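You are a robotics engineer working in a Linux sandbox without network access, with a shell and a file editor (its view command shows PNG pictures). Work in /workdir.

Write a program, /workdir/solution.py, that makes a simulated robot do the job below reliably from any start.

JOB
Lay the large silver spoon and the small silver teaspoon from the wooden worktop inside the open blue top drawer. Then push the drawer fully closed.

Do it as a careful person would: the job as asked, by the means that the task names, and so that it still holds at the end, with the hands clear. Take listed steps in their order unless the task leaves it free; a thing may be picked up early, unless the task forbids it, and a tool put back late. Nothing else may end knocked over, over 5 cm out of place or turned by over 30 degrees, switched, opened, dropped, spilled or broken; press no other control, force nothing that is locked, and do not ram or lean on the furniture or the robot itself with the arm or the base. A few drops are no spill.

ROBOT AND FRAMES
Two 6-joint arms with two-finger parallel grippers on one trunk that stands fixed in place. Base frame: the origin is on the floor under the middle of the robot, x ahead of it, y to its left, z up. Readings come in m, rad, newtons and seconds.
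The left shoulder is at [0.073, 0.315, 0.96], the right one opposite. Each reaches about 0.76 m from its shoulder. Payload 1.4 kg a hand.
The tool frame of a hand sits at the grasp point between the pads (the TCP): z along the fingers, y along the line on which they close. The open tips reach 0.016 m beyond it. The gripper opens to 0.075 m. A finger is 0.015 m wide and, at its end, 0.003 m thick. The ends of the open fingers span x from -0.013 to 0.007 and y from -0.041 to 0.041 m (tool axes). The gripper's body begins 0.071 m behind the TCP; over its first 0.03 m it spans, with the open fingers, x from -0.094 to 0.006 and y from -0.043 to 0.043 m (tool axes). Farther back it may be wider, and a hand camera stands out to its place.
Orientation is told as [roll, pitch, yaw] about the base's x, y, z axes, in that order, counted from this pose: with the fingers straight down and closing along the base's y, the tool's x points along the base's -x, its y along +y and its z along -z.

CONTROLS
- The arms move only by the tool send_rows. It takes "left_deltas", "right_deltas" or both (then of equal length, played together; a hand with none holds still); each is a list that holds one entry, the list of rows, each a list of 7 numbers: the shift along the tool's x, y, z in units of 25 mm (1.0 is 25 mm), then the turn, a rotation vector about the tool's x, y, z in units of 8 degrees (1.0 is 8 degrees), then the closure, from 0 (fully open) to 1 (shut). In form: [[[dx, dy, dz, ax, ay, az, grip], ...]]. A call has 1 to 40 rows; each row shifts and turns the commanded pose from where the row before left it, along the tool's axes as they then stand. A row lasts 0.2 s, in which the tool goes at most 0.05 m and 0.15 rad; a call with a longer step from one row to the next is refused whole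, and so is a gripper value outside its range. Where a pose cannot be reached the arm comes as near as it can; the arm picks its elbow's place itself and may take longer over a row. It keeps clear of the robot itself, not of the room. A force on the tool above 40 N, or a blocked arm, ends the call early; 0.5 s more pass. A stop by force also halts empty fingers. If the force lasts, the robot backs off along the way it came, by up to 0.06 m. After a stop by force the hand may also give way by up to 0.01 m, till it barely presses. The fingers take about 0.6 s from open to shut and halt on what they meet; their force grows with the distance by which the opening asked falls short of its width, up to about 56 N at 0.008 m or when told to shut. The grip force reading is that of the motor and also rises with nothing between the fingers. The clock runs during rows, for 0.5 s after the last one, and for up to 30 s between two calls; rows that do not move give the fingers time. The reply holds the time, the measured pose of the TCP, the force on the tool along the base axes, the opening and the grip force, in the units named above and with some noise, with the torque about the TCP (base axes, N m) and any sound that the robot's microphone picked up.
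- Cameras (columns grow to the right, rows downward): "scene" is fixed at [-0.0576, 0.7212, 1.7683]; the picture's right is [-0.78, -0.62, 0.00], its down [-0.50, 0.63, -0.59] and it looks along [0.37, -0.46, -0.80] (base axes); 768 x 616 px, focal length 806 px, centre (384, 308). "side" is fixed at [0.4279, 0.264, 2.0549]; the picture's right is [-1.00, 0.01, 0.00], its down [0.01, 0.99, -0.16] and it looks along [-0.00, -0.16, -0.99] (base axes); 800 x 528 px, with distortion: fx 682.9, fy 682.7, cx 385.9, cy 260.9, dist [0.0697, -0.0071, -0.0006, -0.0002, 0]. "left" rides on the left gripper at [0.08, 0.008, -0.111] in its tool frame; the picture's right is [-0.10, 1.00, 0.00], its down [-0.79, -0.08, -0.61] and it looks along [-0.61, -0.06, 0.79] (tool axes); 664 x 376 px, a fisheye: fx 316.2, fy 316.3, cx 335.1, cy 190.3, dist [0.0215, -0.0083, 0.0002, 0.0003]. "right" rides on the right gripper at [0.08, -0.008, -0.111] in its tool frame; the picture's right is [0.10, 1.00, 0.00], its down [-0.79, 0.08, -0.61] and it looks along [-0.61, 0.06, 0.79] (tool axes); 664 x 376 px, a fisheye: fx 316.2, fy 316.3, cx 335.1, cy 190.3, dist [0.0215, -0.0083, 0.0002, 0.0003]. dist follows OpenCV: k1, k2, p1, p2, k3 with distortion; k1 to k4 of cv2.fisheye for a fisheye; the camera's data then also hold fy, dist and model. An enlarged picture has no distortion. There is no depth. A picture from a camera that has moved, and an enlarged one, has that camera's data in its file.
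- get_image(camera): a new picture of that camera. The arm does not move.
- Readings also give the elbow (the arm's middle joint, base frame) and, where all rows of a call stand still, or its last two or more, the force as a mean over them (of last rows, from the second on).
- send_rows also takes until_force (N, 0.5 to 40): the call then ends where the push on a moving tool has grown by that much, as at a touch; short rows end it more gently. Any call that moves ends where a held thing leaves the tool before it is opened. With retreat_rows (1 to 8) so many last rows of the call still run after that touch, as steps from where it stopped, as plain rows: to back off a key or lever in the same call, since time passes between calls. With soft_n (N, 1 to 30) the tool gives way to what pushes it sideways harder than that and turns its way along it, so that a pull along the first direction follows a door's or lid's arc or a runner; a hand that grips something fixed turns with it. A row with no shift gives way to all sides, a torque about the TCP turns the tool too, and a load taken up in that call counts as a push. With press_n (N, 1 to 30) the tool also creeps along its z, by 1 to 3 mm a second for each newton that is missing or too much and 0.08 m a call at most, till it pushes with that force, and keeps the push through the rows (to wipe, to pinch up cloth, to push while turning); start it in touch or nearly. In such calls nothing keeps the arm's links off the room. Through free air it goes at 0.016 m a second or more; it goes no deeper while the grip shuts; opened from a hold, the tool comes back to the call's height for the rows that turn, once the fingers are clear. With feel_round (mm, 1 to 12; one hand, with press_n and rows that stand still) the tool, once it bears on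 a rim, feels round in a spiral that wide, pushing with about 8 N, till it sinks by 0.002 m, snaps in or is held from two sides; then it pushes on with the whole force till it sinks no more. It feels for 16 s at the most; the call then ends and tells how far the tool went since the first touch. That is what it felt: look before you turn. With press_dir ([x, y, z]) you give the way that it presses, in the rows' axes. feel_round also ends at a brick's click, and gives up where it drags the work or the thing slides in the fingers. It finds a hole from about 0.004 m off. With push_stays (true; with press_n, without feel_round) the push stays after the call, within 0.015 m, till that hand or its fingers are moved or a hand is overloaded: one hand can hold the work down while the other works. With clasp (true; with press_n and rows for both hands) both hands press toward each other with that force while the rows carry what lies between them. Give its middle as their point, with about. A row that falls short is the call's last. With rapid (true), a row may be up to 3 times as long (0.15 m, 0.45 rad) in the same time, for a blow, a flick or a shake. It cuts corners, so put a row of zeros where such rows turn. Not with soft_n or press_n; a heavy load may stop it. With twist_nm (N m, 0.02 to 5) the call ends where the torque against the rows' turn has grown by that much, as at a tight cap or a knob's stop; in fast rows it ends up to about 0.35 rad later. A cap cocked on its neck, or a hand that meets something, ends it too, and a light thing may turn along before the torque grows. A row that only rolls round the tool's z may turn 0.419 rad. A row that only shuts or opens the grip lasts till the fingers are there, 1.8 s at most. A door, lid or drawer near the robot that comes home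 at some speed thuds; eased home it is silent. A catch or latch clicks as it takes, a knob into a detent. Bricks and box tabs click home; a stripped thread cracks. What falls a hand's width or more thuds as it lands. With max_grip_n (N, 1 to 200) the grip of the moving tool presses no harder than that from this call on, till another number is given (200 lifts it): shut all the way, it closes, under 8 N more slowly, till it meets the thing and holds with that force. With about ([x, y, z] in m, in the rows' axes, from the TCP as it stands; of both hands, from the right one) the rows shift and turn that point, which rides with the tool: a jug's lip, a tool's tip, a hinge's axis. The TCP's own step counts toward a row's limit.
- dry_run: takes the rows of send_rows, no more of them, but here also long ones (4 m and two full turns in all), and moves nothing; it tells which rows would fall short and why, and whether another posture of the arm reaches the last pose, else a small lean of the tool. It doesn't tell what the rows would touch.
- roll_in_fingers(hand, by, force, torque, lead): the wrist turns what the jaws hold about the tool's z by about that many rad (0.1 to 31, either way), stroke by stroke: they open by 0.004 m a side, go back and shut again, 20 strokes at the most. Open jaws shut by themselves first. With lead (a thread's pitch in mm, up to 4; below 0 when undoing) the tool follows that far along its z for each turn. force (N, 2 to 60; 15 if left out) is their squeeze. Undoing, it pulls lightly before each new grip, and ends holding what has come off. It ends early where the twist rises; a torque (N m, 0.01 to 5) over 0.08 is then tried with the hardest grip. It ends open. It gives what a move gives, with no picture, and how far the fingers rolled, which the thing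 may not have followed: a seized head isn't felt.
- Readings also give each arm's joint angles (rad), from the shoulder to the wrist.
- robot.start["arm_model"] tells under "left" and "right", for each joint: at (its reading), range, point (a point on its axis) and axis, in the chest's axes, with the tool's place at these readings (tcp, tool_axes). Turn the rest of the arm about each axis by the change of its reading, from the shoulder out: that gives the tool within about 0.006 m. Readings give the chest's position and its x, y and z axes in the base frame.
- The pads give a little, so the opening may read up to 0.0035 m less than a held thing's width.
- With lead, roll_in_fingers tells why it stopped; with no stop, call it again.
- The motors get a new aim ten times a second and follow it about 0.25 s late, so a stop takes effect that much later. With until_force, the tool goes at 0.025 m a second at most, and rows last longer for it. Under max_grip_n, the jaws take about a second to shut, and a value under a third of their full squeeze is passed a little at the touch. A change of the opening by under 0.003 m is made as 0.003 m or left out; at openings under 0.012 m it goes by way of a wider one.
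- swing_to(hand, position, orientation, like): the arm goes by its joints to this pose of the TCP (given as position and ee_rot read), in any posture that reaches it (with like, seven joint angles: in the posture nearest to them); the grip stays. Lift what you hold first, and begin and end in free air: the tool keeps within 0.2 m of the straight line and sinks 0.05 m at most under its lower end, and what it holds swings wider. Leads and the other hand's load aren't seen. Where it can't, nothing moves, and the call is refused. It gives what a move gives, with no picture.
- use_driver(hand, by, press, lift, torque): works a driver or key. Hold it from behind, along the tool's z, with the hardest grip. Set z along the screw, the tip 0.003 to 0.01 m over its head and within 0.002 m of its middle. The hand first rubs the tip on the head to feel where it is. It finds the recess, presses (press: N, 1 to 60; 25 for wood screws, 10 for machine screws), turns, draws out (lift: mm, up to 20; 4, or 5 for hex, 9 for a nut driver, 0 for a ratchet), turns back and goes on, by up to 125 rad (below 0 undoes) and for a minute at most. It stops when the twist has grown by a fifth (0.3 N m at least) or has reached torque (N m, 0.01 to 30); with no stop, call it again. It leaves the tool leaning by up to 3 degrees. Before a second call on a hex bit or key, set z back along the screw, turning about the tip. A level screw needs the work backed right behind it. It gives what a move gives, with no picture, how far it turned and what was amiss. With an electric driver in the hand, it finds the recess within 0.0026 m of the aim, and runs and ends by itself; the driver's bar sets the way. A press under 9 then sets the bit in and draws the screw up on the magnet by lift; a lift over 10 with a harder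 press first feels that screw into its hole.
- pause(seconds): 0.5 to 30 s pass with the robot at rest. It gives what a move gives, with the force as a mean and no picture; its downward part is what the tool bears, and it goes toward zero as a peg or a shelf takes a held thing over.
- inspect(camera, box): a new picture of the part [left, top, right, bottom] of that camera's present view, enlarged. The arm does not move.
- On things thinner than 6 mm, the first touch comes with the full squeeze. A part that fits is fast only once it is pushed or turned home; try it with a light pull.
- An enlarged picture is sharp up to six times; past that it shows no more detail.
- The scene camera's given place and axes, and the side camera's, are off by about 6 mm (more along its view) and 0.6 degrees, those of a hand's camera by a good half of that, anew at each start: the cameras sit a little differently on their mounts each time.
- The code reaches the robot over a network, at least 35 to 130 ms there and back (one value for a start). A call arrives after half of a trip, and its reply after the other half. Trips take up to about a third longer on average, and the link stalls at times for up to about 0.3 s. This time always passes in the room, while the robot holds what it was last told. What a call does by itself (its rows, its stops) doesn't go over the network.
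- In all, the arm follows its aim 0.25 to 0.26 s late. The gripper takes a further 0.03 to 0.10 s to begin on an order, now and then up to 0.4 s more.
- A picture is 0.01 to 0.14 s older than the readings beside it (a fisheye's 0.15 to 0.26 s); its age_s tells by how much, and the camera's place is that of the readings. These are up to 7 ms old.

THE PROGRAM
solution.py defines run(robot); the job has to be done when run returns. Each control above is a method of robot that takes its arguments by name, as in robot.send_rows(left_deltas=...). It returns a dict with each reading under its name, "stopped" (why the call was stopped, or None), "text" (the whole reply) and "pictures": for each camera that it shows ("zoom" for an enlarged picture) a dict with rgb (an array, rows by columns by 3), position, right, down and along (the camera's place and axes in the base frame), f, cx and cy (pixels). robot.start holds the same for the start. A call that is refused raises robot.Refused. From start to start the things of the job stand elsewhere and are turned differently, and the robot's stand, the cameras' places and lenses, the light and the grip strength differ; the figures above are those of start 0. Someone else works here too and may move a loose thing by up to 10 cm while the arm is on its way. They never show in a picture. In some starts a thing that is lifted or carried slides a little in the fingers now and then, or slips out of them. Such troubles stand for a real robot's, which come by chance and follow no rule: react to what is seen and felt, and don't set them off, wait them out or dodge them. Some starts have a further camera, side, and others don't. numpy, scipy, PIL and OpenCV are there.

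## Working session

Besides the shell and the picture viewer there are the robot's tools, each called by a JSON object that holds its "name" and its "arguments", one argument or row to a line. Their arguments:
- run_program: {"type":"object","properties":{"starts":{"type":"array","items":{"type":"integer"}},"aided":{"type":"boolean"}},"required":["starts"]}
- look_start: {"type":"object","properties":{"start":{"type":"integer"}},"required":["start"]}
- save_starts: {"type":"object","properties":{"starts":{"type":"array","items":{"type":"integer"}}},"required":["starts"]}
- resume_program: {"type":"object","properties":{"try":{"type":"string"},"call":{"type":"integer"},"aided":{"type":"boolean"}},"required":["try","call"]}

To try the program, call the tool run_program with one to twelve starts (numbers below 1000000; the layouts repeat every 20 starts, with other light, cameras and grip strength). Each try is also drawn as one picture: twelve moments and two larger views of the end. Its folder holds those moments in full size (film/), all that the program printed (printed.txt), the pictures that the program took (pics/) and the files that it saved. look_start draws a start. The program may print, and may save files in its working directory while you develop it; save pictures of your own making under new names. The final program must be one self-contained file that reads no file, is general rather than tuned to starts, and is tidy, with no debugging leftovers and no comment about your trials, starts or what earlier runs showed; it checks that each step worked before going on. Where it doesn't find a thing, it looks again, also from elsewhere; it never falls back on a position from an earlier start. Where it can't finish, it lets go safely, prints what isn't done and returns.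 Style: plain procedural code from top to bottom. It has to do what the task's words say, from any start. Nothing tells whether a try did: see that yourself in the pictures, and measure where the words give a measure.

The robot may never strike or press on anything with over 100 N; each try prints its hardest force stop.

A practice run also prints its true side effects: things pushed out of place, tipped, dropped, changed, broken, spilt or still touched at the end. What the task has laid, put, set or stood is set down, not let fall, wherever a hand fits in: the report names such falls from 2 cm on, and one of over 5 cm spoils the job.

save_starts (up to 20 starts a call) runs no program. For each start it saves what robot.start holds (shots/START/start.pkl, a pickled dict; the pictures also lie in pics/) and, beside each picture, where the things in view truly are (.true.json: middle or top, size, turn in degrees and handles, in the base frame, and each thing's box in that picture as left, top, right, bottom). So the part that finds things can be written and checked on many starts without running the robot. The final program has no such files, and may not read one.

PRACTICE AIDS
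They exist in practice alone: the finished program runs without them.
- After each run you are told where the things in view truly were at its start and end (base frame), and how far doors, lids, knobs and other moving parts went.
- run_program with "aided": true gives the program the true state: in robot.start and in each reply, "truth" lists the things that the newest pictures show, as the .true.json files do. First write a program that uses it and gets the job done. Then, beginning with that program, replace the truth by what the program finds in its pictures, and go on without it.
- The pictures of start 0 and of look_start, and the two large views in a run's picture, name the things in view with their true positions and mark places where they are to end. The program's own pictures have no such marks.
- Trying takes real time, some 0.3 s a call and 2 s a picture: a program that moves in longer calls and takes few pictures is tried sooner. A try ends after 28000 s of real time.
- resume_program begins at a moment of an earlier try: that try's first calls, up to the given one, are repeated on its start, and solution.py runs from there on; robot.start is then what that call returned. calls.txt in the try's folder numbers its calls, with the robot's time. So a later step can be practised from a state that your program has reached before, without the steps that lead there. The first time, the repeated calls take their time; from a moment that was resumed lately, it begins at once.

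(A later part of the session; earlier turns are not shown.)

```bash
cd /workdir; cat dev/parts/50_plan.py
```

```text
# ---------------------------------------------------------------- planning

GRIP_POINT = np.array([0.002, 0.0, 0.013])      # where a handle lies between the pads, in tool axes
HOVER = 0.03                                    # height of the last look before the fingers land
CARRY_Z = WORKTOP_Z + 0.065                     # height of the TCP while a spoon is carried
PUSH_RUN_UP, PUSH_DROP = 0.05, 0.12             # the hand comes down this far before the drawer, from this high


def cheapest(cost, possible):
    return np.argmin(np.where(possible, cost, np.inf)) if possible.any() else None


def plan_view(kitchen, target, heading):
    """Joint angles from which the hand's camera has a spoon at target in full view, or None."""
    turn, lean = combinations(np.radians(np.arange(-90, 91, 10)), np.radians(np.arange(-22, 63, 4)))
    rotation = tool_rotation(heading + turn, lean)
    position = target - rotation @ [-0.04, 0, 0.17]
    joints, possible = joints_for(position, rotation)
    possible &= clearance(kitchen, joints, FULL_OPENING) > 0.025
    eye = to_kitchen(kitchen, position + rotation @ CAMERA_BALL[:3])
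    possible &= in_sight(to_kitchen(kitchen, target + 0.004 * UP), eye, kitchen.front)
    best = cheapest((turn / 0.3) ** 2 + ((lean - 0.2) / 0.3) ** 2, possible)
    return None if best is None else joints[best]


def resting_position(point, rotation):
    """The TCP's position with the grip point over a point of a floor and the fingertips on that floor."""
    position = point - rotation @ GRIP_POINT
    position[..., 2] = point[..., 2] - np.minimum(rotation @ [0.007, 0, 0.016], rotation @ [-0.013, 0, 0.016])[..., 2]
    return position


def grasp_pose(kitchen, spoon, along, turn, lean):
    """The tool's pose for a grip on the handle. By the worktop's edge the outer finger is
    kept a little higher, so that it can't catch on the edge as it closes."""
    point, heading = spoon_point(spoon, along), spoon.yaw + turn
    by_edge = to_kitchen(kitchen, point)[..., 1] < 0.025
    rotation = tool_rotation(heading, lean, -0.05 * by_edge * np.cos(heading - kitchen.yaw))
    return resting_position(point, rotation), rotation


def camera_clearance(position, rotation, spoons):
    """Least distance between the hand's camera, which hangs low when the hand leans, and lying spoons."""
    centre = position + rotation @ CAMERA_BALL[:3]
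    return np.min([np.hypot(spoon_distance(centre, spoon), centre[..., 2] - spoon.centre[2] - 0.08 * spoon.length)
                   for spoon in spoons], 0) - CAMERA_BALL[3]


def carry_end(position):
    """Where the way down to a position begins. Over the drawer that is a little nearer,
    as the arm reaches less far high up."""
    height = position[..., 2:]
    return position - 0.33 * np.maximum(WORKTOP_Z - height, 0) * level(azimuth_of(position)) + (CARRY_Z - height) * UP


def plan_place(arm, kitchen, spoon, grasp, laid):
    """Where on the drawer's floor to lay a spoon held that way, and the room around it and the arm."""
    u, v, turn = combinations(np.arange(-0.2, 0.11, 0.02), np.arange(kitchen.front + 0.08, -0.05, 0.01),
                              np.radians(np.arange(-90, 91, 10)))
    centre = to_base(kitchen, np.stack([u, v, np.full_like(u, DRAWER_FLOOR_Z)], -1))
    rotation = tool_rotation(kitchen.yaw + turn, grasp.lean)
    yaw = kitchen.yaw + turn - grasp.turn
    span = spoon.length * level(yaw)
    position = resting_position(centre + grasp.along * span, rotation)
    half = np.abs(span @ kitchen.axes.T) / 2
    room = np.min([INSIDE_HALF - np.abs(u) - half[:, 0] - 0.02, -v - half[:, 1] - 0.02,
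                   v - half[:, 1] - kitchen.front - 0.045], 0)
    for other in laid:
        line = centre + np.linspace(-0.5, 0.5, 9)[:, None, None] * span
        room = np.minimum(room, spoon_distance(line, other).min(0) - 0.01)
    for way_point in (*np.linspace(carry_end(position), position + 0.05 * UP, 4), position):
        room[~within_reach(arm, way_point, rotation)] = 0.0
        left = room > 0.005
        joints = joints_for(way_point[left], rotation[left])[0]
        room[left] = np.minimum(room[left], clearance(kitchen, joints, grasp.opening))
    best = cheapest(0.01 * np.abs(turn) + 0.02 * np.abs(u + 0.06) - 0.03 * v - np.minimum(room, 0.04), room > 0.005)
    if best is None:
        return None
    return SimpleNamespace(position=position[best], rotation=rotation[best], room=room[best],
                           spoon=make_spoon(spoon.name, centre[best], yaw[best]))


def plan_grasp(arm, kitchen, spoon, others, laid):
    """The best way to take a spoon by the flat of its handle and lay it in the drawer, or None."""
    along, flip, skew, lean = combinations([-0.3, -0.26, -0.22], [0, np.pi],
                                           np.radians(np.arange(-12, 13, 3)), np.radians(np.arange(10, 47, 2)))
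    opening = 0.14 * spoon.length
    position, rotation = grasp_pose(kitchen, spoon, along, flip + skew, lean)
    joints = joints_for(position, rotation)[0]
    possible = clearance(kitchen, joints, opening) > 0.008
    possible &= camera_clearance(position, rotation, [spoon, *others]) > 0.006
    for offset in (0.006 * level(azimuth_of(spoon.centre)), 0.05 * UP):
        possible &= within_reach(arm, position + offset, rotation)
    cost = (((along + 0.255) / 0.035) ** 2 + (np.degrees(skew) / 6) ** 2 + ((np.degrees(lean) - 22) / 12) ** 2
            + ((joints[:, 4] - np.pi / 2) / 0.6) ** 2)
    for other in others:
        for side in (-1, 1):
            tip = position + rotation @ finger_points(FINGER_TIP, opening, side)
            cost += 20 * np.maximum(1 - spoon_distance(tip, other) / 0.015, 0)
    best = None
    while possible.any():
        pick = cheapest(cost, possible)
        if best and cost[pick] >= best.cost:
            break
        possible &= (lean != lean[pick]) | (flip != flip[pick])
        grasp = SimpleNamespace(along=along[pick], turn=flip[pick] + skew[pick], lean=lean[pick], opening=opening)
        grasp.place = plan_place(arm, kitchen, spoon, grasp, laid)
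        if grasp.place:
            grasp.cost = cost[pick] + (max(0.036 - grasp.place.room, 0) / 0.008) ** 2
            best = grasp if not best or grasp.cost < best.cost else best
    return best


def plan_carry(arm, kitchen, spoon, grasp, position, rotation):
    """Poses that take a lifted spoon to a place above a pose. A spoon from beside the drawer
    first goes along the worktop, so that it is never over the open floor."""
    stops = [joints_for(arm.position, arm.rotation)[0], joints_for(carry_end(position), arm.twist.T @ rotation)[0]]
    u = to_kitchen(kitchen, spoon.centre)[0]
    if u < -0.18:
        u, turn = combinations(np.arange(u, -0.16, 0.01), np.radians(np.arange(-60, 61, 10)))
        centre = to_base(kitchen, np.stack([u, np.full_like(u, 0.06), np.full_like(u, CARRY_Z)], -1))
        held_at = centre + grasp.along * spoon.length * level(kitchen.yaw + turn - grasp.turn)
        joints, possible = joints_for(held_at, arm.twist.T @ tool_rotation(kitchen.yaw + turn, grasp.lean))
        best = cheapest(((joints - np.mean(stops, 0)) ** 2).sum(-1) - 20 * u, possible)
        if best is not None:
            stops.insert(1, joints[best])
    return joint_path(stops)


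def rake_pose(spoon, along, rotation):
    return spoon_point(spoon, along) + 0.002 * UP - rotation @ FINGER_TIP, rotation


def plan_pull(kitchen, spoon, others):
    """A way to draw a spoon nearer that keeps it off the edge, the clutter and the other spoon,
    and its cost."""
    du, dv = combinations(np.arange(-0.16, 0.05, 0.02), np.arange(-0.14, 0.11, 0.02))
    pull = np.stack([du, dv, 0 * du], -1) @ kitchen.axes
    line = spoon_point(spoon, np.linspace(-0.5, 0.5, 7))
    end = line + pull[:, None]
    v = to_kitchen(kitchen, end)[..., 1]
    cost = (((np.linalg.norm(end[:, 2] - ARM_BASE, axis=1) - 0.45) / 0.05) ** 2 + (np.hypot(du, dv) / 0.08) ** 2
            + (np.maximum(0.05 - v.min(1), 0) / 0.006) ** 2 + (np.maximum(v.max(1) - 0.17, 0) / 0.015) ** 2)
    for other in others:
        swept = line + np.linspace(0.25, 1, 6)[:, None, None, None] * pull[:, None]
        cost += 40 * np.maximum(1 - spoon_distance(swept, other).min((0, 2)) / 0.035, 0) ** 2
    best = cheapest(cost, np.hypot(du, dv) > 0.05)
    return pull[best], cost[best]


def plan_rake(arm, kitchen, spoon, others):
    """The best way to press shut fingertips on a spoon and draw it nearer, or None.
    With the hand rolled on its side the fingers can lean farther and so reach farther."""
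    along, turn, lean, roll = combinations([BOWL, -0.38], np.radians(np.arange(-30, 31, 10)),
                                           np.radians(np.arange(20, 67, 2)), np.radians([-90, -75, 0, 75, 90]))
    rotation = (tool_rotation(azimuth_of(spoon.centre) + turn, lean)
                @ Rotation.from_rotvec(np.outer(roll, UP)).as_matrix())
    position = rake_pose(spoon, along, rotation)[0]
    pull, pull_cost = plan_pull(kitchen, spoon, others)
    possible = np.ones(len(along), bool)
    for offset in (0.005 * level(azimuth_of(spoon.centre)), 0.04 * UP, pull, pull + 0.05 * UP):
        possible &= within_reach(arm, position + offset, rotation)
    room = np.min([clearance(kitchen, joints_for(position + offset, rotation)[0], 0.0) for offset in (0, pull)], 0)
    camera_inward = rotation[:, :, 0] @ kitchen.axes[1]
    cost = (4 * (along < 0) + ((np.degrees(lean) - 30) / 13) ** 2 + (turn / 0.5) ** 2 + (roll / 1.2) ** 2
            + 0.5 * camera_inward + (np.maximum(0.022 - room, 0) / 0.004) ** 2)
    best = cheapest(cost, possible & (room > 0.002))
    if best is None:
        return None
    return SimpleNamespace(along=along[best], rotation=rotation[best], pull=pull, cost=cost[best] + pull_cost)


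def plan_push(kitchen):
    """Tool poses that keep the shut fingertips on the drawer's face from open to shut, or None.

    The hand starts steep, where the trunk is near, and flattens to pass under the worktop."""
    turn, lean, roll = combinations(np.radians(np.arange(-70, 71, 10)), np.radians(np.arange(20, 91, 10)),
                                    np.radians(np.arange(-90, 91, 22.5)))
    rotation = (tool_rotation(kitchen.yaw + np.pi / 2 + turn, lean)
                @ Rotation.from_rotvec(np.outer(roll, UP)).as_matrix())
    inward = kitchen.axes[1]
    askew = np.arccos(np.clip(rotation[:, :, 2] @ inward, -1, 1))
    fronts = np.linspace(kitchen.front, SHUT_V, max(3, int((SHUT_V - kitchen.front) / 0.04) + 1))
    plans = []
    for u in (-0.23, -0.19, -0.15, 0.15):
        total, stages, links = 0.0, [], []
        for front in fronts:
            now = make_kitchen(*kitchen.origin[:2], kitchen.yaw, front)
            position = to_base(kitchen, [u, front, 0.785]) - rotation @ FINGER_TIP
            joints, possible = joints_for(position, rotation)
            room = clearance(now, joints, 0.0)
            if front == fronts[0]:
                for height in (0.0, 0.06, PUSH_DROP):
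                    before, reached = joints_for(position - PUSH_RUN_UP * inward + height * UP, rotation)
                    possible &= reached
                    room = np.minimum(room, clearance(now, before, 0.0))
            if front == fronts[-1]:
                possible &= joints_for(position + 0.03 * inward, rotation)[1]
            kept = np.flatnonzero(possible & (room > 0.005))
            if not len(kept):
                break
            wanted, weight = (0.04, 3) if front > -0.03 else (0.025, 1)
            cost = ((np.maximum(wanted - room, 0) / 0.008) ** 2 + weight * (askew / 0.7) ** 2)[kept]
            if stages:
                steps = total + 6 * ((joints[kept, None] - stages[-1]) ** 2).sum(-1)
                links.append(steps.argmin(1))
                cost += steps.min(1)
            total = cost
            stages.append(joints[kept])
        else:
            chosen = [total.argmin()]
            for link in links[::-1]:
                chosen.insert(0, link[chosen[0]])
            plans.append((total.min(), [arm_pose(stage[index])[:2] for stage, index in zip(stages, chosen)]))
    return min(plans, key=lambda plan: plan[0])[1] if plans else None
```

```bash
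cd /workdir; cat dev/parts/60_job.py; cat dev/build.sh; cat dev/footer_trace.py
```

```text
# ---------------------------------------------------------------- looking around

def locate_drawer(arm):
    """The kitchen's place as a fixed camera finds it and the hand's camera confirms it, or None."""
    for camera in ("scene", "side", "scene", "left"):
        if camera in arm.robot.start["pictures"]:
            guess = find_kitchen(take_picture(arm.robot, camera))
            travel(arm, guess, folded(azimuth_of(to_base(guess, [0, guess.front / 2, 0]))))
            score, kitchen = fit_kitchen(look(arm, guess), guess, 0.14, 0.042)
            if score > 0.085:
                return kitchen
    return None


def worktop_area():
    return np.array([[-0.52, -0.02, WORKTOP_Z + 0.004], [0.1, 0.28, WORKTOP_Z + 0.004]])


def drawer_area(kitchen):
    return np.array([[-0.25, kitchen.front + 0.03, DRAWER_FLOOR_Z + 0.004], [0.25, 0.035, DRAWER_FLOOR_Z + 0.004]])


def fits_in_view(arm, kitchen, area, target, heading):
    """Look at a target from along a heading: the fits of spoons in an area."""
    joints = plan_view(kitchen, target, heading)
    if joints is None:
        return []
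    set_opening(arm, FULL_OPENING)
    travel(arm, kitchen, joints)
    return find_spoons(look(arm, kitchen), kitchen, area)


def search(arm, kitchen, area, places, known):
    """Look at one place (u, v) of an area after another until the spoons not yet known show clearly."""
    fits = []
    for place in places:
        target = to_base(kitchen, [*place, area[0, 2]])
        fits += fits_in_view(arm, kitchen, area, target, azimuth_of(target))
        found = best_fits(fits, known)
        if len(known) + sum(spoon.score > 0.46 for spoon in found.values()) == len(SPOON_LENGTHS):
            break
    return found


# ---------------------------------------------------------------- handling a spoon

def hover_over(arm, kitchen, spoon, pose_for):
    """Steer the hand by its camera to just above a pose on the spoon.
    Returns the spoon as it was last seen, or None if it is no longer there."""
    position, rotation = pose_for(spoon)
    approach = joints_for(position + 0.05 * UP, arm.twist.T @ rotation)[0]
    if not follow(arm, joint_path([joints_for(arm.position, arm.rotation)[0], approach])):
        return None
    for _ in range(3):
        if not settle_at(arm, position + HOVER * UP, rotation):
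            return None
        spoon = track_spoon(look(arm, kitchen), kitchen, spoon, 0.004)
        if spoon.score < 0.25:
            return None
        position, rotation = pose_for(spoon)
        if np.linalg.norm((position - read_position(arm))[:2]) < 0.007:
            break
    return spoon


def land(arm, position, rotation):
    """Come down at a pose until the fingertips touch."""
    return settle_at(arm, position + 0.022 * UP, rotation) and lower_to_touch(arm, position[2])


def lift(arm):
    """Take the hand up to carrying height, at first straight up."""
    position = np.append(arm.position[:2], min(read_position(arm)[2], CARRY_Z - 0.05))
    return follow(arm, [(position + 0.05 * UP, arm.rotation), (carry_end(position), arm.rotation)], speed=0.08, rest=1)


def grip_spoon(arm, kitchen, spoon, grasp):
    """Set the fingers down on both sides of the handle and shut them. True if they hold it."""
    def pose_for(spoon):
        return grasp_pose(kitchen, spoon, grasp.along, grasp.turn, grasp.lean)

    set_opening(arm, grasp.opening)
    spoon = hover_over(arm, kitchen, spoon, pose_for)
    for slack in (1.0, 1.3, 2.0):
        if spoon is None or not land(arm, *pose_for(spoon)):
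            return False
        view = look(arm, kitchen)
        position, rotation = view["tool"]
        spoon.centre[2] += position[2] - pose_for(spoon)[0][2]
        fit = track_spoon(view, kitchen, spoon, 0.002)
        if fit.score < 0.08:
            return False
        if fit.score > 0.3:
            spoon = fit
        along, across, _ = np.abs(level_axes(spoon.yaw) @ (pose_for(spoon)[0] - position))
        if along < 0.06 * spoon.length * slack and across < 0.002 * slack:
            set_opening(arm, 0.0)
            return holding(arm)
        lift(arm)
    return False


def set_down(arm, kitchen, spoon, grasp, position, rotation):
    """Lift the held spoon, carry it low to a pose and lower it. True if it comes to rest there."""
    return (lift(arm)
            and follow(arm, plan_carry(arm, kitchen, spoon, grasp, position, rotation), speed=0.1)
            and follow(arm, [(position + 0.04 * UP, arm.twist.T @ rotation)], speed=0.1, rest=1)
            and lower_to_touch(arm, position[2])
            and holding(arm) and read_position(arm)[2] < position[2] + 0.025)


def lay_spoon(arm, kitchen, spoon, grasp):
    """Set the held spoon down in the drawer or, if the way is barred, back where it lay.
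    True if it stayed in the fingers until the drawer's floor bore it."""
    taken_at = read_position(arm), arm.twist @ arm.rotation
    position = np.append(grasp.place.position[:2], taken_at[0][2] - WORKTOP_Z + DRAWER_FLOOR_Z)
    on_floor = set_down(arm, kitchen, spoon, grasp, position, grasp.place.rotation)
    if not on_floor and holding(arm) and not set_down(arm, kitchen, spoon, grasp, *taken_at) and holding(arm):
        lower_to_touch(arm, position[2])
    set_opening(arm, grasp.opening)
    return on_floor


def rake_spoon(arm, kitchen, spoon, rake):
    """Press the shut fingertips on a spoon and draw it nearer."""
    def pose_for(spoon):
        return rake_pose(spoon, rake.along, rake.rotation)

    set_opening(arm, 0.0)
    spoon = hover_over(arm, kitchen, spoon, pose_for)
    if spoon is not None and land(arm, *pose_for(spoon)):
        shift(arm, rake.pull, speed=0.05)


def plan_step(arm, kitchen, spoon, lying, laid):
    """What to do with a spoon: a grasp or else a rake (the other is None), and its cost."""
    others = [other for other in lying.values() if other is not spoon]
    grasp = plan_grasp(arm, kitchen, spoon, others, laid.values())
    rake = None if grasp and grasp.cost < 14 else plan_rake(arm, kitchen, spoon, others)
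    if rake:
        return SimpleNamespace(spoon=spoon, grasp=None, rake=rake, cost=14 + rake.cost)
    return SimpleNamespace(spoon=spoon, grasp=grasp, rake=None, cost=grasp.cost if grasp else np.inf)


def work_on_spoon(arm, kitchen, lying, laid, let_go):
    """Look closely at the handiest of the lying spoons, then draw it nearer or lay it in the drawer.
    It counts as let go if it leaves the fingers at the drawer, and as laid once it is seen in it."""
    step = min((plan_step(arm, kitchen, spoon, lying, laid) for spoon in lying.values()), key=lambda step: step.cost)
    name = step.spoon.name
    heading = step.spoon.yaw + step.grasp.turn if step.grasp else azimuth_of(step.spoon.centre)
    seen = best_fits(fits_in_view(arm, kitchen, worktop_area(), step.spoon.centre, heading), laid)
    if name not in seen:
        return
    step = plan_step(arm, kitchen, seen[name], {**lying, name: seen[name]}, laid)
    if step.rake:
        rake_spoon(arm, kitchen, step.spoon, step.rake)
    gripped = step.grasp and grip_spoon(arm, kitchen, step.spoon, step.grasp)
    on_floor = gripped and lay_spoon(arm, kitchen, step.spoon, step.grasp)
    if gripped and abs(to_kitchen(kitchen, arm.position)[0]) < FRONT_HALF:
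        let_go.add(name)
    lift(arm)
    if on_floor:
        place = step.grasp.place.spoon
        seen = best_fits(fits_in_view(arm, kitchen, drawer_area(kitchen), place.centre, place.yaw + step.grasp.turn), laid)
        if name in seen:
            laid[name] = seen[name]


def lay_spoons(arm, kitchen):
    """Get both spoons into the drawer. Returns the names of those that are not there."""
    worktop_places = [(-0.12, 0.09), (-0.25, 0.08), (-0.03, 0.13), (-0.17, 0.18), (-0.36, 0.12)]
    drawer_places = [(-0.1, -0.1), (-0.22, -0.1), (0.08, -0.12), (-0.15, -0.2), (-0.1, -0.01)]
    laid, let_go, vain_searches = {}, set(), 0
    for _ in range(16):
        lying = search(arm, kitchen, worktop_area(), worktop_places, laid)
        let_go -= set(lying)
        if not lying or let_go - set(laid):
            laid.update(search(arm, kitchen, drawer_area(kitchen), drawer_places, {**laid, **lying}))
        if lying:
            work_on_spoon(arm, kitchen, lying, laid, let_go)
        else:
            vain_searches += 1
        if len(laid) == len(SPOON_LENGTHS) or vain_searches == 2:
            break
    for name in let_go - set(laid):
        print(f"The {name} left the fingers at the drawer and is off the worktop, but was not seen in the drawer.")
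    return [name for name in SPOON_LENGTHS if name not in laid and name not in let_go]


# ---------------------------------------------------------------- shutting the drawer

def push_home(arm, kitchen):
    """Push on in small steps until the drawer gives no more. True if it stopped at its shut place."""
    inward, clicked = kitchen.axes[1], "click" in arm.reading["text"]
    for _ in range(24):
        before = read_position(arm)
        pushing = shift(arm, 0.006 * inward, speed=0.02)
        clicked |= "click" in arm.reading["text"]
        position, rotation = tool_pose(arm.reading)
        lag, progress = (arm.position - position) @ inward, (position - before) @ inward
        if not pushing or (progress < 0.003 and lag > (0.014 if clicked else 0.034)):
            break
    gap = SHUT_V - to_kitchen(kitchen, position + rotation @ FINGER_TIP)[1]
    return abs(gap) < (0.025 if clicked else 0.008)


def shut_drawer(arm, kitchen):
    """Push the drawer's face with the shut fingertips, then take the hand away. True if it is shut."""
    poses = plan_push(kitchen)
    if poses is None:
        return False
    inward = kitchen.axes[1]
    position, rotation = poses[0]
    run_up = [(position - PUSH_RUN_UP * inward + height * UP, rotation) for height in (PUSH_DROP, 0.0)]
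    set_opening(arm, 0.0)
    if not travel(arm, kitchen, joints_for(*run_up[0])[0]):
        return False
    shut = False
    if follow(arm, run_up[1:], speed=0.1):
        follow(arm, poses[:-1] + [(poses[-1][0] - 0.025 * inward, poses[-1][1])], speed=0.06)
        shut = push_home(arm, kitchen)
        way_back = [pose for pose in poses[::-1] if (pose[0] - read_position(arm)) @ inward < -0.01]
        follow(arm, way_back + run_up[1:], speed=0.12)
    follow(arm, run_up[:1], speed=0.12)
    return shut


def run(robot):
    arm = make_arm(robot)
    shift(arm, max(1.0 - arm.position[2], 0.0) * UP)
    kitchen = locate_drawer(arm)
    if kitchen is None:
        print("Not done: the open drawer was not found; nothing was moved.")
        return
    missing = lay_spoons(arm, kitchen)
    if missing:
        print(f"Not done: the {' and the '.join(missing)} could not be laid in the drawer, which is left open.")
    elif not shut_drawer(arm, kitchen):
        print("Not done: both spoons lie in the drawer, but it could not be pushed shut.")
    else:
        print("Done: both spoons lie in the drawer and it is shut.")
    travel(arm, kitchen, folded(azimuth_of(arm.position)))
cd /workdir/dev; cat parts/*.py > sol.py
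if [ "$1" = final ]; then cp sol.py ../solution.py; else cat parts/*.py footer_log.py footer_trace.py > ../solution.py; fi


# ---- development only: tracing
_run = run; _S = SimpleNamespace(robot=None, view=None, n=0, D=[], arm=None, kitchen=None)
def _sp(s):
    if s is None: return 'None'
    out = '%s k%s y%.1f' % (s.name[:3], np.round(to_kitchen(_S.kitchen, s.centre) * 1000).astype(int), np.degrees(s.yaw - _S.kitchen.yaw) % 360)
    if hasattr(s, 'score'): out += ' s%.2f(%.2f %.2f %.2f)' % (s.score, s.end, s.stem, s.bowl)
    t = _S.robot.truth.get(s.name)
    if t: out += ' err%s %.1f' % (np.round(level_axes(s.yaw)[:2] @ (s.centre - t['centre']) * 1000).astype(int), (np.degrees(s.yaw) - t['yaw'] + 180) % 360 - 180)
    return out
def _truth():
    return ' '.join('%s k%s y%.0f t%s' % (n[:3], np.round(to_kitchen(_S.kitchen, np.array(t['centre'])) * 1000).astype(int), (t['yaw'] - np.degrees(_S.kitchen.yaw)) % 360, t.get('tilt')) for n, t in _S.robot.truth.items() if n in SPOON_LENGTHS and _S.kitchen)
def _overlay(cam, spoons, tag):
    im = cam['rgb'][:, :, ::-1].copy()
    for s in spoons:
        for q in project(cam, s.centre + spoon_outline(s.length)[0] @ level_axes(s.yaw))[::2]:
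            if np.abs(q).max() < 5000: cv2.circle(im, tuple(np.int32(np.round(q))), 1, (0, 0, 255) if s.name == 'spoon' else (255, 0, 0), -1)
    cv2.imwrite('ov_%03d_%s.jpg' % (_S.robot.n, tag), im)
def _hook(name, after):
    f = globals()[name]
    def g(*a):
        r = f(*a); after(r, *a); return r
    g.__name__ = name; globals()[name] = g
def _look(view, arm, kitchen):
    _S.view, _S.kitchen = view, kitchen
    note('   look twist', np.round(np.degrees(Rotation.from_matrix(arm.twist).as_rotvec()), 1), 'mount', np.round(arm.mounts[-1] * 1000, 1), _truth())
def _keep(kind, cam, **kw):
    c = dict(cam); c['jpg'] = cv2.imencode('.png', c.pop('rgb'))[1]; c['mask'] = cv2.imencode('.png', c['mask'])[1]
    _S.D.append(dict(kind=kind, n=_S.robot.n, cam=c, kitchen=vars(_S.kitchen), truth={k: dict(v) for k, v in _S.robot.truth.items()}, **kw))
def _find(r, cam, kitchen, area):
    note('FIND', 'top' if area[0, 2] > 0.85 else 'drawer', ' | '.join(map(_sp, best_fits(r, {}).values()))); _overlay(cam, best_fits(r, {}).values(), 'find'); _keep('find', cam, area=area, found={k: dict(vars(v)) for k, v in best_fits(r, {}).items()})
_last = []
_hook('fit_spoon', lambda r, *a: _last.__setitem__(slice(None), [r]))
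def _track(r, cam, kitchen, spoon, h):
    f = _last[0]; tip = cam['tool'][0] + cam['tool'][1] @ GRIP_POINT
    note("TRACK", "hover" if h > 0.003 else "touch", _sp(f), 'step', np.round(level_axes(f.yaw) @ (f.centre - spoon.centre) * 1000, 1), 'tip', np.round(level_axes(f.yaw) @ (tip - f.centre) / [f.length, .001, .001], 2))
    _overlay(cam, [f], 'track'); _keep('track', cam, guess={k: np.copy(v) if k == 'centre' else v for k, v in vars(spoon).items()}, h=h, ok=r is not None)
_hook('look', _look); _hook('find_spoons', _find); _hook('track_spoon', _track)
def _kit(r, cam, start, ur, vr):
    T = _S.robot.truth; e = ''
    if 'top shake counter drawer' in T:
        K = true_kitchen(T); e = 'err %s %.1f' % (np.round(to_kitchen(K, r[1].origin)[:2] * 1000), np.degrees(r[1].yaw - K.yaw))
    note('KITCHEN %.3f' % r[0], r[1].origin[:2], '%.1f front %.3f' % (np.degrees(r[1].yaw), r[1].front), e)
_hook('fit_kitchen', _kit)
def _step(r, arm, kitchen, spoon, lying, laid):
    g, k = r.grasp, r.rake
    note('PLAN', spoon.name, 'cost %.1f' % r.cost, 'grasp a%.2f t%.0f l%.0f room %.3f to %s' % (g.along, np.degrees(g.turn), np.degrees(g.lean), g.place.room, _sp(g.place.spoon).split(' err')[0]) if g else 'rake a%.2f l%.0f pull %s' % (k.along, np.degrees(np.arccos(-k.rotation[2, 2])), kitchen.axes[:2] @ k.pull) if k else None)
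_hook('plan_step', _step)
_EV = []
def _event(name):
    def after(r, arm, *a):
        note('EVENT', name, r, 'o%.4f' % arm.reading['left_opening'], _truth()); _EV.append('%s%s' % (name[:4], {True: '+', False: '-', None: ''}[None if r is None else bool(r)]))
    _hook(name, after)
_hook('make_arm', lambda r, robot: setattr(robot, 'arm', r))
for _n in ('grip_spoon', 'set_down', 'rake_spoon', 'push_home'): _event(_n)
def _main(robot):
    _S.robot = robot
    try: _run(robot)
    finally:
        print(' '.join(_EV), 'calls', robot.n, 't', robot.last['t']); pickle.dump(_S.D, open('views.pkl', 'wb'))
run = wrap(_main)
```

```bash
cd /workdir; ls; ls runs 2>/dev/null | tail -30; cat dev/footer_log.py; cat dev/ed.py; cat dev/summ.py
```

```text
dev
pics
runs
shots
solution.py
start0
009_start105
009_start106
009_start107
009_start108
009_start109
010_start109
011_start112
011_start117
012_start117
013_start200
013_start211
013_start214
014_start209
014_start210
014_start212
014_start213
014_start216
014_start217
014_start219
014_start231
015_start201
015_start202
015_start203
015_start204
015_start205
015_start206
015_start207
015_start208
015_start215
015_start216

# ---- development only: logging proxy
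import pickle, sys as _sys
np.set_printoptions(precision=4, suppress=True, linewidth=200)
LOG = []
_F = open('trace.txt', 'w'); _print = print
def note(*a): _print(*a, file=_F, flush=True)
def print(*a): note(*a); _print(*a)
class Proxy:
    def __init__(self, robot):
        self._r = robot; self.start = robot.start; self.Refused = robot.Refused; self.n = 0; self.last = robot.start; self.truth = {}; self.arm = None
        self._t(robot.start)
    def _t(self, r):
        for t in r.get('truth', []) or []: self.truth[t['name']] = t
    def __getattr__(self, name):
        f = getattr(self._r, name)
        def call(**kw):
            r = f(**kw); self.n += 1; self._t(r)
            fr = _sys._getframe(1); who = []
            while fr and len(who) < 6 and fr.f_code.co_name != 'run':
                who.append(fr.f_code.co_name); fr = fr.f_back
            if 'left_position' in r: self.last = r
            LOG.append(dict(n=self.n, cmd=np.array(self.arm.position), call=name, who=who, kw={k: v for k, v in kw.items() if 'deltas' not in k},
                            r={k: v for k, v in r.items() if k not in ('pictures', 'right_deltas')}, last={k: v for k, v in self.last.items() if k.startswith('left') or k == 't'},
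                            cams={c: {k: v for k, v in p.items() if k != 'rgb'} for c, p in r.get('pictures', {}).items()}))
            if 'left_position' in r:
                extra = [l for l in r['text'].split('\n') if not l.startswith(('left_', 'left joints', 'right', 'chest', 't:'))]
                note('  #%d %s t%.0f p%s lag%s F%s o%.4f g%.0f %s' % (self.n, '<'.join(w for w in who if w not in ('send', 'follow'))[:44], r['t'], r['left_position'], np.round(1000 * (r['left_position'] - self.arm.position)).astype(int), r['left_contact_force'], r['left_opening'], r['left_grasp_force'], ' '.join(extra)[:230]))
            else:
                note('  #%d %s %s' % (self.n, name, kw))
            return r
        return call
def true_kitchen(T):
    t = T['top shake counter drawer']; v = -np.array(t['axis']); v /= np.linalg.norm(v)
    O = np.array(t['handles'][0]) + (t['now'] - 0.006) * v
    return make_kitchen(O[0], O[1], np.arctan2(-v[0], v[1]), SHUT_V - t['now'])
def true_spoon(t):
    c = np.array(t['centre']); z = WORKTOP_Z if c[2] > 0.85 else DRAWER_FLOOR_Z
    return SimpleNamespace(name=t['name'], centre=np.array([c[0], c[1], z]), yaw=np.radians(t['yaw']), length=t['size'][0], floor=z)
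def wrap(fn):
    def run(robot):
        try: fn(Proxy(robot))
        finally: pickle.dump(LOG, open('log.pkl', 'wb'))
    return run
def sub(path, old, new):
    path='/workdir/dev/parts/'+path
    s=open(path).read(); assert s.count(old)==1,(path,old[:60],s.count(old)); open(path,'w').write(s.replace(old,new))
def func(path, name, new):
    """replace a whole top-level function"""
    import re
    path='/workdir/dev/parts/'+path
    s=open(path).read()
    m=re.search(r'^def %s\(.*?(?=^\S|\Z)'%name, s, re.S|re.M)
    i=m.start(); j=re.search(r'^\S', s[s.index('\n',i):], re.M)
    j=len(s) if j is None else s.index('\n',i)+j.start()
    body=s[i:j]; tail=body[len(body.rstrip('\n')):]
    open(path,'w').write(s[:i]+(new.strip('\n')+tail if new else '')+s[j:])
import sys,glob,re
for f in sorted(glob.glob('/workdir/runs/%s/trace.txt'%sys.argv[1])):
    L=open(f).read().split('\n'); print('==',f.split('/')[-2], L[-2][:150])
    for l in L:
        if 'stopped' in l or 'reach' in l: print('   ',re.sub(r'lag\[.*?\] F\[.*?\]','',l)[:170])
        m=re.match(r'TRACK (\w+).* s(\d\.\d\d)\(.*err\[(.*?)\]',l)
        if m:
            e=max(abs(int(x)) for x in m.group(3).split()); s=float(m.group(2))
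            if (e>20 and s>0.15) or (e<=20 and s<(0.42 if m.group(1)=='hover' else 0.15)): print('   ',l[:150])
        m=re.match(r'EVENT (grip_spoon|set_down|push_home) False',l)
        if m: print('   ',l[:130])
        if l.startswith('FIND'):
            for m in re.finditer(r'(spo|tea) k\[[^\]]*\] y[\d.]+ s[\d.]+\([^)]*\) err\[(.*?)\]',l):
                if max(abs(int(x)) for x in m.group(2).split())>25: print('    FALSE',l[:12],m.group(0))
```

```bash
cd /workdir; ls runs/015_start207; grep -v "   look" runs/015_start207/trace.txt | cut -c1-330 | sed -n '1,200p'
```

```text
calls.txt
film
film.png
log.pkl
ov_006_find.jpg
ov_008_find.jpg
ov_013_track.jpg
ov_017_find.jpg
ov_019_find.jpg
ov_023_track.jpg
ov_029_track.jpg
ov_044_find.jpg
ov_046_find.jpg
ov_048_find.jpg
ov_053_track.jpg
ov_057_track.jpg
ov_065_track.jpg
ov_079_find.jpg
pics
printed.txt
solution.py
trace.txt
views.pkl
  #1 shift t2 p[0.2007, 0.5175, 0.9953] lag[ 1  0 -5] F[-0.8, -2.8, -2.8] o0.0750 g0 
  #2 get_image {'camera': 'scene'}
KITCHEN 0.152 [0.638  0.1799] -43.9 front -0.283 err [-10.   4.] 1.1
KITCHEN 0.036 [0.5996 0.4687] -16.4 front -0.375 err [-241.  181.] 28.6
  #3 travel<locate_drawer t12 p[0.2738, 0.2013, 1.0768] lag[0 0 1] F[1.9, 0.6, 2.2] o0.0750 g0 
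  #4 get_image {'camera': 'left'}
KITCHEN 0.129 [0.6651 0.1732] -44.0 front -0.296 err [14. 19.] 1.0
  #5 travel<fits_in_view<search<lay_spoons t18 p[0.5304, 0.315, 1.051] lag[ 0 -2  2] F[-7.8, -1.3, -4.8] o0.0750 g0 
  #6 get_image {'camera': 'left'}
FIND top tea k[-154   -2  915] y179.4 s0.67(0.68 0.65 0.65) err[ 2 -1] 0.5 | spo k[-154   95  915] y181.0 s0.63(0.68 0.68 0.56) err[4 0] 0.0
PLAN teaspoon cost 0.6 grasp a-0.26 t180 l28 room 0.046 to tea k[-60 -96 760] y180.0
PLAN spoon cost 5.1 grasp a-0.26 t186 l44 room 0.041 to spo k[-60 -86 760] y174.0
  #7 travel<fits_in_view<work_on_spoon<lay_spoons t24 p[0.473, 0.3363, 1.0536] lag[ 3  0 -4] F[5.3, -0.2, 3.5] o0.0750 g0 
  #8 get_image {'camera': 'left'}
FIND top tea k[-154    0  915] y180.2 s0.61(0.63 0.60 0.58) err[ 1 -3] 1.3 | spo k[-156   97  916] y181.7 s0.57(0.39 0.62 0.61) err[ 6 -2] 0.7
PLAN teaspoon cost 0.6 grasp a-0.26 t180 l28 room 0.046 to tea k[-60 -96 760] y180.0
  #9 set_opening<grip_spoon<g<work_on_spoon t29 p[0.4704, 0.3361, 1.0538] lag[ 1  0 -3] F[-1.0, 0.0, -2.5] o0.0191 g0 
  #10 hover_over<grip_spoon<g<work_on_spoon t30 p[0.5757, 0.2609, 0.9853] lag[-2  2  3] F[-1.8, 1.7, -0.1] o0.0191 g0 
  #11 settle_at<hover_over<grip_spoon<g t32 p[0.5774, 0.2607, 0.9507] lag[ -1   2 -12] F[9.4, -0.4, 1.1] o0.0191 g0 
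  #12 shift<settle_at<hover_over<grip_spoon t33 p[0.5782, 0.2599, 0.9578] lag[ 0  3 -9] F[0.2, 0.8, -1.7] o0.0191 g0 
  #13 get_image {'camera': 'left'}
TRACK hover tea k[-155    1  915] y180.8 s0.01(0.01 0.00 0.02) err[46 21] 4.9 step [ 1.1 -0.5 -0.2] tip [-0.26 -0.36 30.73]
EVENT grip_spoon False o0.0191 spo k[-150   95  919] y181 t0 tea k[-109   22  917] y176 t3
  #14 lift<work_on_spoon<lay_spoons t34 p[0.5797, 0.2604, 0.9768] lag[1 4 2] F[-3.6, 0.2, -1.9] o0.0191 g0 
  #15 set_opening<fits_in_view<search<lay_spoons t36 p[0.5783, 0.2598, 0.9774] lag[0 3 2] F[-2.4, 0.4, -0.2] o0.0750 g0 
  #16 travel<fits_in_view<search<lay_spoons t39 p[0.5332, 0.3151, 1.0433] lag[ 2 -2 -6] F[4.9, 0.3, 1.9] o0.0750 g0 
  #17 get_image {'camera': 'left'}
FIND top tea k[-111   23  917] y176.6 s0.68(0.67 0.69 0.65) err[ 2 -1] 0.6 | spo k[-155   93  917] y181.3 s0.61(0.67 0.68 0.53) err[4 2] 0.3
PLAN teaspoon cost 2.7 grasp a-0.26 t183 l38 room 0.048 to tea k[-60 -96 760] y177.0
PLAN spoon cost 4.4 grasp a-0.26 t183 l44 room 0.048 to spo k[-60 -96 760] y177.0
  #18 travel<fits_in_view<work_on_spoon<lay_spoons t45 p[0.5108, 0.3285, 1.0493] lag[ 1 -1 -3] F[-0.2, -0.9, -0.9] o0.0750 g0 
  #19 get_image {'camera': 'left'}
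FIND top tea k[-110   27  915] y177.1 s0.66(0.65 0.69 0.63) err[ 1 -5] 1.1 | spo k[-156   98  917] y181.7 s0.63(0.60 0.67 0.60) err[ 5 -3] 0.7
PLAN teaspoon cost 2.6 grasp a-0.26 t183 l38 room 0.048 to tea k[-60 -96 760] y177.0
  #20 set_opening<grip_spoon<g<work_on_spoon t50 p[0.5112, 0.329, 1.0522] lag[1 0 0] F[-2.7, -2.2, -2.2] o0.0198 g0 
  #21 hover_over<grip_spoon<g<work_on_spoon t52 p[0.6244, 0.2496, 0.9881] lag[-1  2  6] F[-12.2, -0.5, -3.8] o0.0198 g0 
  #22 settle_at<hover_over<grip_spoon<g t53 p[0.6239, 0.2488, 0.9528] lag[-1  2 -9] F[12.3, 0.6, 3.6] o0.0198 g0 
  #23 get_image {'camera': 'left'}
TRACK hover tea k[-108   23  920] y176.4 s0.65(0.65 0.66 0.60) err[-1  0] 0.4 step [-2.3  4.5  5.2] tip [-0.23 -5.24 21.31]
  #24 settle_at<land<grip_spoon<g t54 p[0.6235, 0.2435, 0.9604] lag[0 1 2] F[9.6, 0.1, 2.7] o0.0198 g0 
  #25 shift<lower_to_touch<land<grip_spoon t55 p[0.623, 0.2428, 0.9442] lag[ 0  0 -5] F[3.6, 0.2, 1.1] o0.0198 g0 
  #26 shift<lower_to_touch<land<grip_spoon t56 p[0.623, 0.2428, 0.9358] lag[ 0  0 -3] F[9.7, 1.0, 4.9] o0.0197 g0 
  #27 shift<lower_to_touch<land<grip_spoon t57 p[0.623, 0.2427, 0.9351] lag[0 0 6] F[5.8, 1.7, 4.3] o0.0197 g0 
  #28 shift<lower_to_touch<land<grip_spoon t59 p[0.6225, 0.2418, 0.9347] lag[-1 -1 16] F[7.6, 1.7, 7.4] o0.0196 g0 
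  #29 get_image {'camera': 'left'}
TRACK touch tea k[-110   23  918] y176.4 s0.48(0.48 0.41 0.60) err[ 1 -1] 0.4 step [ 1.4 -0.3 -0.1] tip [-0.27  1.31  5.79]
  #30 set_opening<grip_spoon<g<work_on_spoon t60 p[0.6242, 0.2429, 0.934] lag[ 1  0 15] F[-3.7, -0.3, 2.3] o0.0070 g50 
EVENT grip_spoon True o0.0070 spo k[-150   95  919] y181 t0 tea k[-108   23  917] y177 t3
  #31 lift<set_down<g<lay_spoon t62 p[0.6234, 0.2436, 0.978] lag[0 1 3] F[-2.0, -0.2, 0.2] o0.0070 g50 
  #32 set_down<g<lay_spoon<work_on_spoon t65 p[0.5376, 0.1382, 0.9687] lag[ 1  1 -6] F[9.0, -1.0, 1.3] o0.0070 g50 
  #33 set_down<g<lay_spoon<work_on_spoon t67 p[0.5745, 0.1254, 0.826] lag[-1  2  2] F[-4.3, 2.8, 0.7] o0.0070 g50 
  #34 shift<lower_to_touch<set_down<g t68 p[0.5779, 0.1244, 0.8203] lag[2 1 6] F[0.6, 1.2, 0.9] o0.0070 g50 
  #35 shift<lower_to_touch<set_down<g t70 p[0.5779, 0.1246, 0.81] lag[2 1 6] F[2.2, 0.1, 1.2] o0.0070 g50 
  #36 shift<lower_to_touch<set_down<g t71 p[0.5774, 0.1251, 0.7998] lag[2 1 6] F[0.0, 0.1, 0.5] o0.0070 g50 
  #37 shift<lower_to_touch<set_down<g t72 p[0.5778, 0.125, 0.791] lag[2 1 7] F[-0.4, 0.2, 1.5] o0.0070 g50 
  #38 shift<lower_to_touch<set_down<g t73 p[0.5799, 0.1242, 0.7846] lag[ 4  0 11] F[-0.1, 1.1, 2.5] o0.0070 g50 
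  #39 shift<lower_to_touch<set_down<g t74 p[0.5859, 0.1226, 0.7833] lag[10 -1 19] F[-3.9, 0.8, 4.7] o0.0069 g50 
EVENT set_down True o0.0069 spo k[-150   95  919] y181 t0 tea k[-55 -88 767] y179 t1
  #40 set_opening<lay_spoon<work_on_spoon<lay_spoo t76 p[0.5872, 0.1226, 0.7854] lag[11 -1 21] F[-0.3, 0.9, -0.3] o0.0199 g0 left hand out of reach, approached as far as the arm can: row 1 (row 1: the arm can't take that pose from this posture; short by 0.0 m and 0.052 rad)
  #41 lift<work_on_spoon<lay_spoons t79 p[0.537, 0.1381, 0.9435] lag[-11   2 -32] F[-2.5, -0.1, -2.5] o0.0199 g0 
  #42 set_opening<fits_in_view<work_on_spoon<lay_s t81 p[0.5365, 0.1384, 0.9443] lag[-12   3 -31] F[-1.4, -0.4, -1.4] o0.0750 g0 
  #43 travel<fits_in_view<work_on_spoon<lay_spoons t84 p[0.494, 0.1937, 0.9024] lag[-12   0 -18] F[-4.5, 0.1, -1.1] o0.0750 g0 
  #44 get_image {'camera': 'left'}
FIND drawer tea k[-57 -84 764] y180.5 s0.56(0.51 0.58 0.57) err[ 2 -2] 1.6
  #45 travel<fits_in_view<search<lay_spoons t88 p[0.5216, 0.3177, 1.0207] lag[ -9   0 -29] F[-0.4, -0.1, -3.5] o0.0750 g0 
  #46 get_image {'camera': 'left'}
FIND top spo k[-156   97  919] y181.0 s0.67(0.66 0.67 0.66) err[ 5 -2] 0.0
PLAN spoon cost 5.1 grasp a-0.26 t186 l44 room 0.042 to spo k[ -60 -156  760] y174.0
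  #47 travel<fits_in_view<work_on_spoon<lay_spoons t94 p[0.5049, 0.4071, 1.0211] lag[ -9   2 -25] F[2.1, 0.3, 0.8] o0.0750 g0 
  #48 get_image {'camera': 'left'}
FIND top spo k[-157  100  917] y182.2 s0.63(0.61 0.67 0.59) err[ 7 -5] 1.3
PLAN spoon cost 5.1 grasp a-0.26 t186 l44 room 0.042 to spo k[ -60 -156  760] y174.0
  #49 set_opening<grip_spoon<g<work_on_spoon t99 p[0.5032, 0.4068, 1.0206] lag[-10   2 -26] F[-2.6, -1.2, -2.4] o0.0262 g0 
  #50 hover_over<grip_spoon<g<work_on_spoon t101 p[0.6398, 0.3313, 0.9662] lag[-12   5 -17] F[-13.3, -1.3, -2.9] o0.0262 g0 
  #51 settle_at<hover_over<grip_spoon<g t102 p[0.641, 0.3313, 0.9416] lag[-11   5 -22] F[4.0, 1.0, 1.0] o0.0262 g0 
  #52 shift<settle_at<hover_over<grip_spoon t104 p[0.6512, 0.3265, 0.9554] lag[ -9   5 -17] F[-8.6, -0.6, -2.4] o0.0262 g0 
  #53 get_image {'camera': 'left'}
TRACK hover spo k[-152   95  918] y181.6 s0.49(0.49 0.56 0.46) err[2 0] 0.6 step [-4.7  4.8  1.4] tip [-0.23 -5.39 26.27]
  #54 settle_at<hover_over<grip_spoon<g t105 p[0.6421, 0.3239, 0.9364] lag[-10   5 -28] F[0.0, 0.9, -1.2] o0.0262 g0 
  #55 shift<settle_at<hover_over<grip_spoon t106 p[0.6494, 0.319, 0.9575] lag[-10   4 -17] F[-6.4, 0.3, -1.9] o0.0262 g0 
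  #56 shift<settle_at<hover_over<grip_spoon t107 p[0.6512, 0.3192, 0.9576] lag[-10   4 -17] F[-14.7, -1.8, -2.7] o0.0262 g0 
  #57 get_image {'camera': 'left'}
TRACK hover spo k[-152   96  919] y180.8 s0.59(0.59 0.65 0.43) err[ 2 -1] -0.2 step [-0.4 -1.   0.6] tip [-0.25  0.8  27.69]
  #58 settle_at<land<grip_spoon<g t109 p[0.6473, 0.3215, 0.9364] lag[ -5   2 -21] F[7.9, 1.6, 1.4] o0.0262 g0 
  #59 shift<settle_at<land<grip_spoon t110 p[0.6472, 0.3202, 0.949] lag[ -9   3 -17] F[-6.0, -0.9, -0.2] o0.0262 g0 
  #60 shift<settle_at<land<grip_spoon t111 p[0.6507, 0.3198, 0.9489] lag[-10   4 -17] F[-8.0, -2.1, -2.1] o0.0262 g0 
  #61 shift<lower_to_touch<land<grip_spoon t113 p[0.6502, 0.3197, 0.9378] lag[-11   3 -18] F[-7.3, -1.4, -0.3] o0.0262 g0 
  #62 shift<lower_to_touch<land<grip_spoon t114 p[0.6519, 0.3195, 0.9354] lag[ -9   3 -10] F[6.8, 3.6, 6.1] o0.0261 g0 
  #63 shift<lower_to_touch<land<grip_spoon t115 p[0.6521, 0.3195, 0.9346] lag[-9  3 -1] F[3.6, 2.0, 8.0] o0.0262 g0 
  #64 shift<lower_to_touch<land<grip_spoon t116 p[0.6525, 0.32, 0.9339] lag[-8  4  8] F[4.5, 3.0, 9.7] o0.0264 g1 
  #65 get_image {'camera': 'left'}
TRACK touch spo k[-149   91  916] y182.6 s0.13(0.13 0.33 0.07) err[-1  4] 1.6 step [-2.6  5.1 -2. ] tip [-0.25 -4.48  7.92]
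  #66 set_opening<grip_spoon<g<work_on_spoon t118 p[0.6546, 0.32, 0.9341] lag[-6  4  8] F[0.7, 1.1, 5.7] o0.0097 g50 
EVENT grip_spoon True o0.0097 spo k[-148   92  919] y187 t0 tea k[-55 -86 767] y179 t5
  #67 lift<set_down<g<lay_spoon t120 p[0.6495, 0.3181, 0.9556] lag[-11   2 -19] F[-6.7, -0.7, -2.4] o0.0097 g50 
  #68 set_down<g<lay_spoon<work_on_spoon t124 p[0.4929, 0.0902, 0.9475] lag[-10   2 -27] F[9.4, -1.6, -0.3] o0.0097 g49 
  #69 set_down<g<lay_spoon<work_on_spoon t126 p[0.5258, 0.0736, 0.8019] lag[-14   3 -22] F[-3.3, 2.3, 0.2] o0.0097 g50 
  #70 shift<lower_to_touch<set_down<g t127 p[0.5276, 0.0728, 0.7939] lag[-12   2 -20] F[-2.9, 1.9, 1.8] o0.0097 g50 
  #71 shift<lower_to_touch<set_down<g t128 p[0.5301, 0.0717, 0.787] lag[-10   1 -17] F[-0.9, -0.7, 1.1] o0.0097 g50 
  #72 shift<lower_to_touch<set_down<g t129 p[0.5349, 0.0701, 0.7839] lag[ -5   0 -10] F[-2.4, 1.2, 4.4] o0.0097 g50 
  #73 shift<lower_to_touch<set_down<g t130 p[0.5397, 0.0676, 0.7835] lag[ 0 -3 -1] F[-4.8, 2.4, 5.6] o0.0097 g51 
  #74 shift<lower_to_touch<set_down<g t132 p[0.5462, 0.0643, 0.7831] lag[ 6 -6  9] F[-4.8, 2.3, 6.6] o0.0097 g50 
EVENT set_down True o0.0097 spo k[ -52 -155  768] y179 t2 tea k[-55 -86 767] y179 t5
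  #75 set_opening<lay_spoon<work_on_spoon<lay_spoo t133 p[0.5485, 0.0639, 0.7865] lag[ 8 -7 12] F[-0.8, -0.6, 0.8] o0.0267 g0 left hand out of reach, approached as far as the arm can: row 1 (row 1: the arm can't take that pose from this posture; short by 0.0 m and 0.087 rad)
  #76 lift<work_on_spoon<lay_spoons t136 p[0.4931, 0.0885, 0.9319] lag[-19   7 -43] F[-0.6, 0.2, -2.9] o0.0267 g0 
  #77 set_opening<fits_in_view<work_on_spoon<lay_s t138 p[0.4922, 0.0883, 0.9322] lag[-20   7 -43] F[-0.1, 0.8, -2.3] o0.0748 g0 
  #78 travel<fits_in_view<work_on_spoon<lay_spoons t141 p[0.445, 0.1546, 0.89] lag[-19   4 -30] F[-3.3, 1.3, -1.4] o0.0748 g0 
  #79 get_image {'camera': 'left'}
FIND drawer spo k[ -53 -154  764] y180.6 s0.65(0.57 0.57 0.72) err[2 0] 1.6
  #80 set_opening<shut_drawer t146 p[0.4445, 0.1551, 0.8899] lag[-20   4 -31] F[-4.4, 0.7, -1.0] o0.0000 g36 
  #81 travel<shut_drawer t153 p[0.2602, 0.0593, 0.8887] lag[-18   6 -29] F[0.0, -0.2, 1.0] o0.0000 g36 
  #82 shut_drawer t154 p[0.2594, 0.0579, 0.7732] lag[-19   4 -24] F[0.6, -0.2, 2.6] o0.0000 g36 left hand out of reach, approached as far as the arm can: row 6 (row 6: the arm would meet the robot's body; short by 0.005 m and 0.0 rad)
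  #83 shut_drawer t156 p[0.2745, 0.0539, 0.9098] lag[-4  0 -7] F[-0.5, 0.4, -3.0] o0.0000 g36 
Not done: both spoons lie in the drawer, but it could not be pushed shut.
  #84 travel t159 p[0.2145, 0.1198, 1.0726] lag[-2 -4 -4] F[-1.0, -0.7, -0.6] o0.0000 g36 
grip- grip+ set_+ grip+ set_+ calls 84 t 159.2
```

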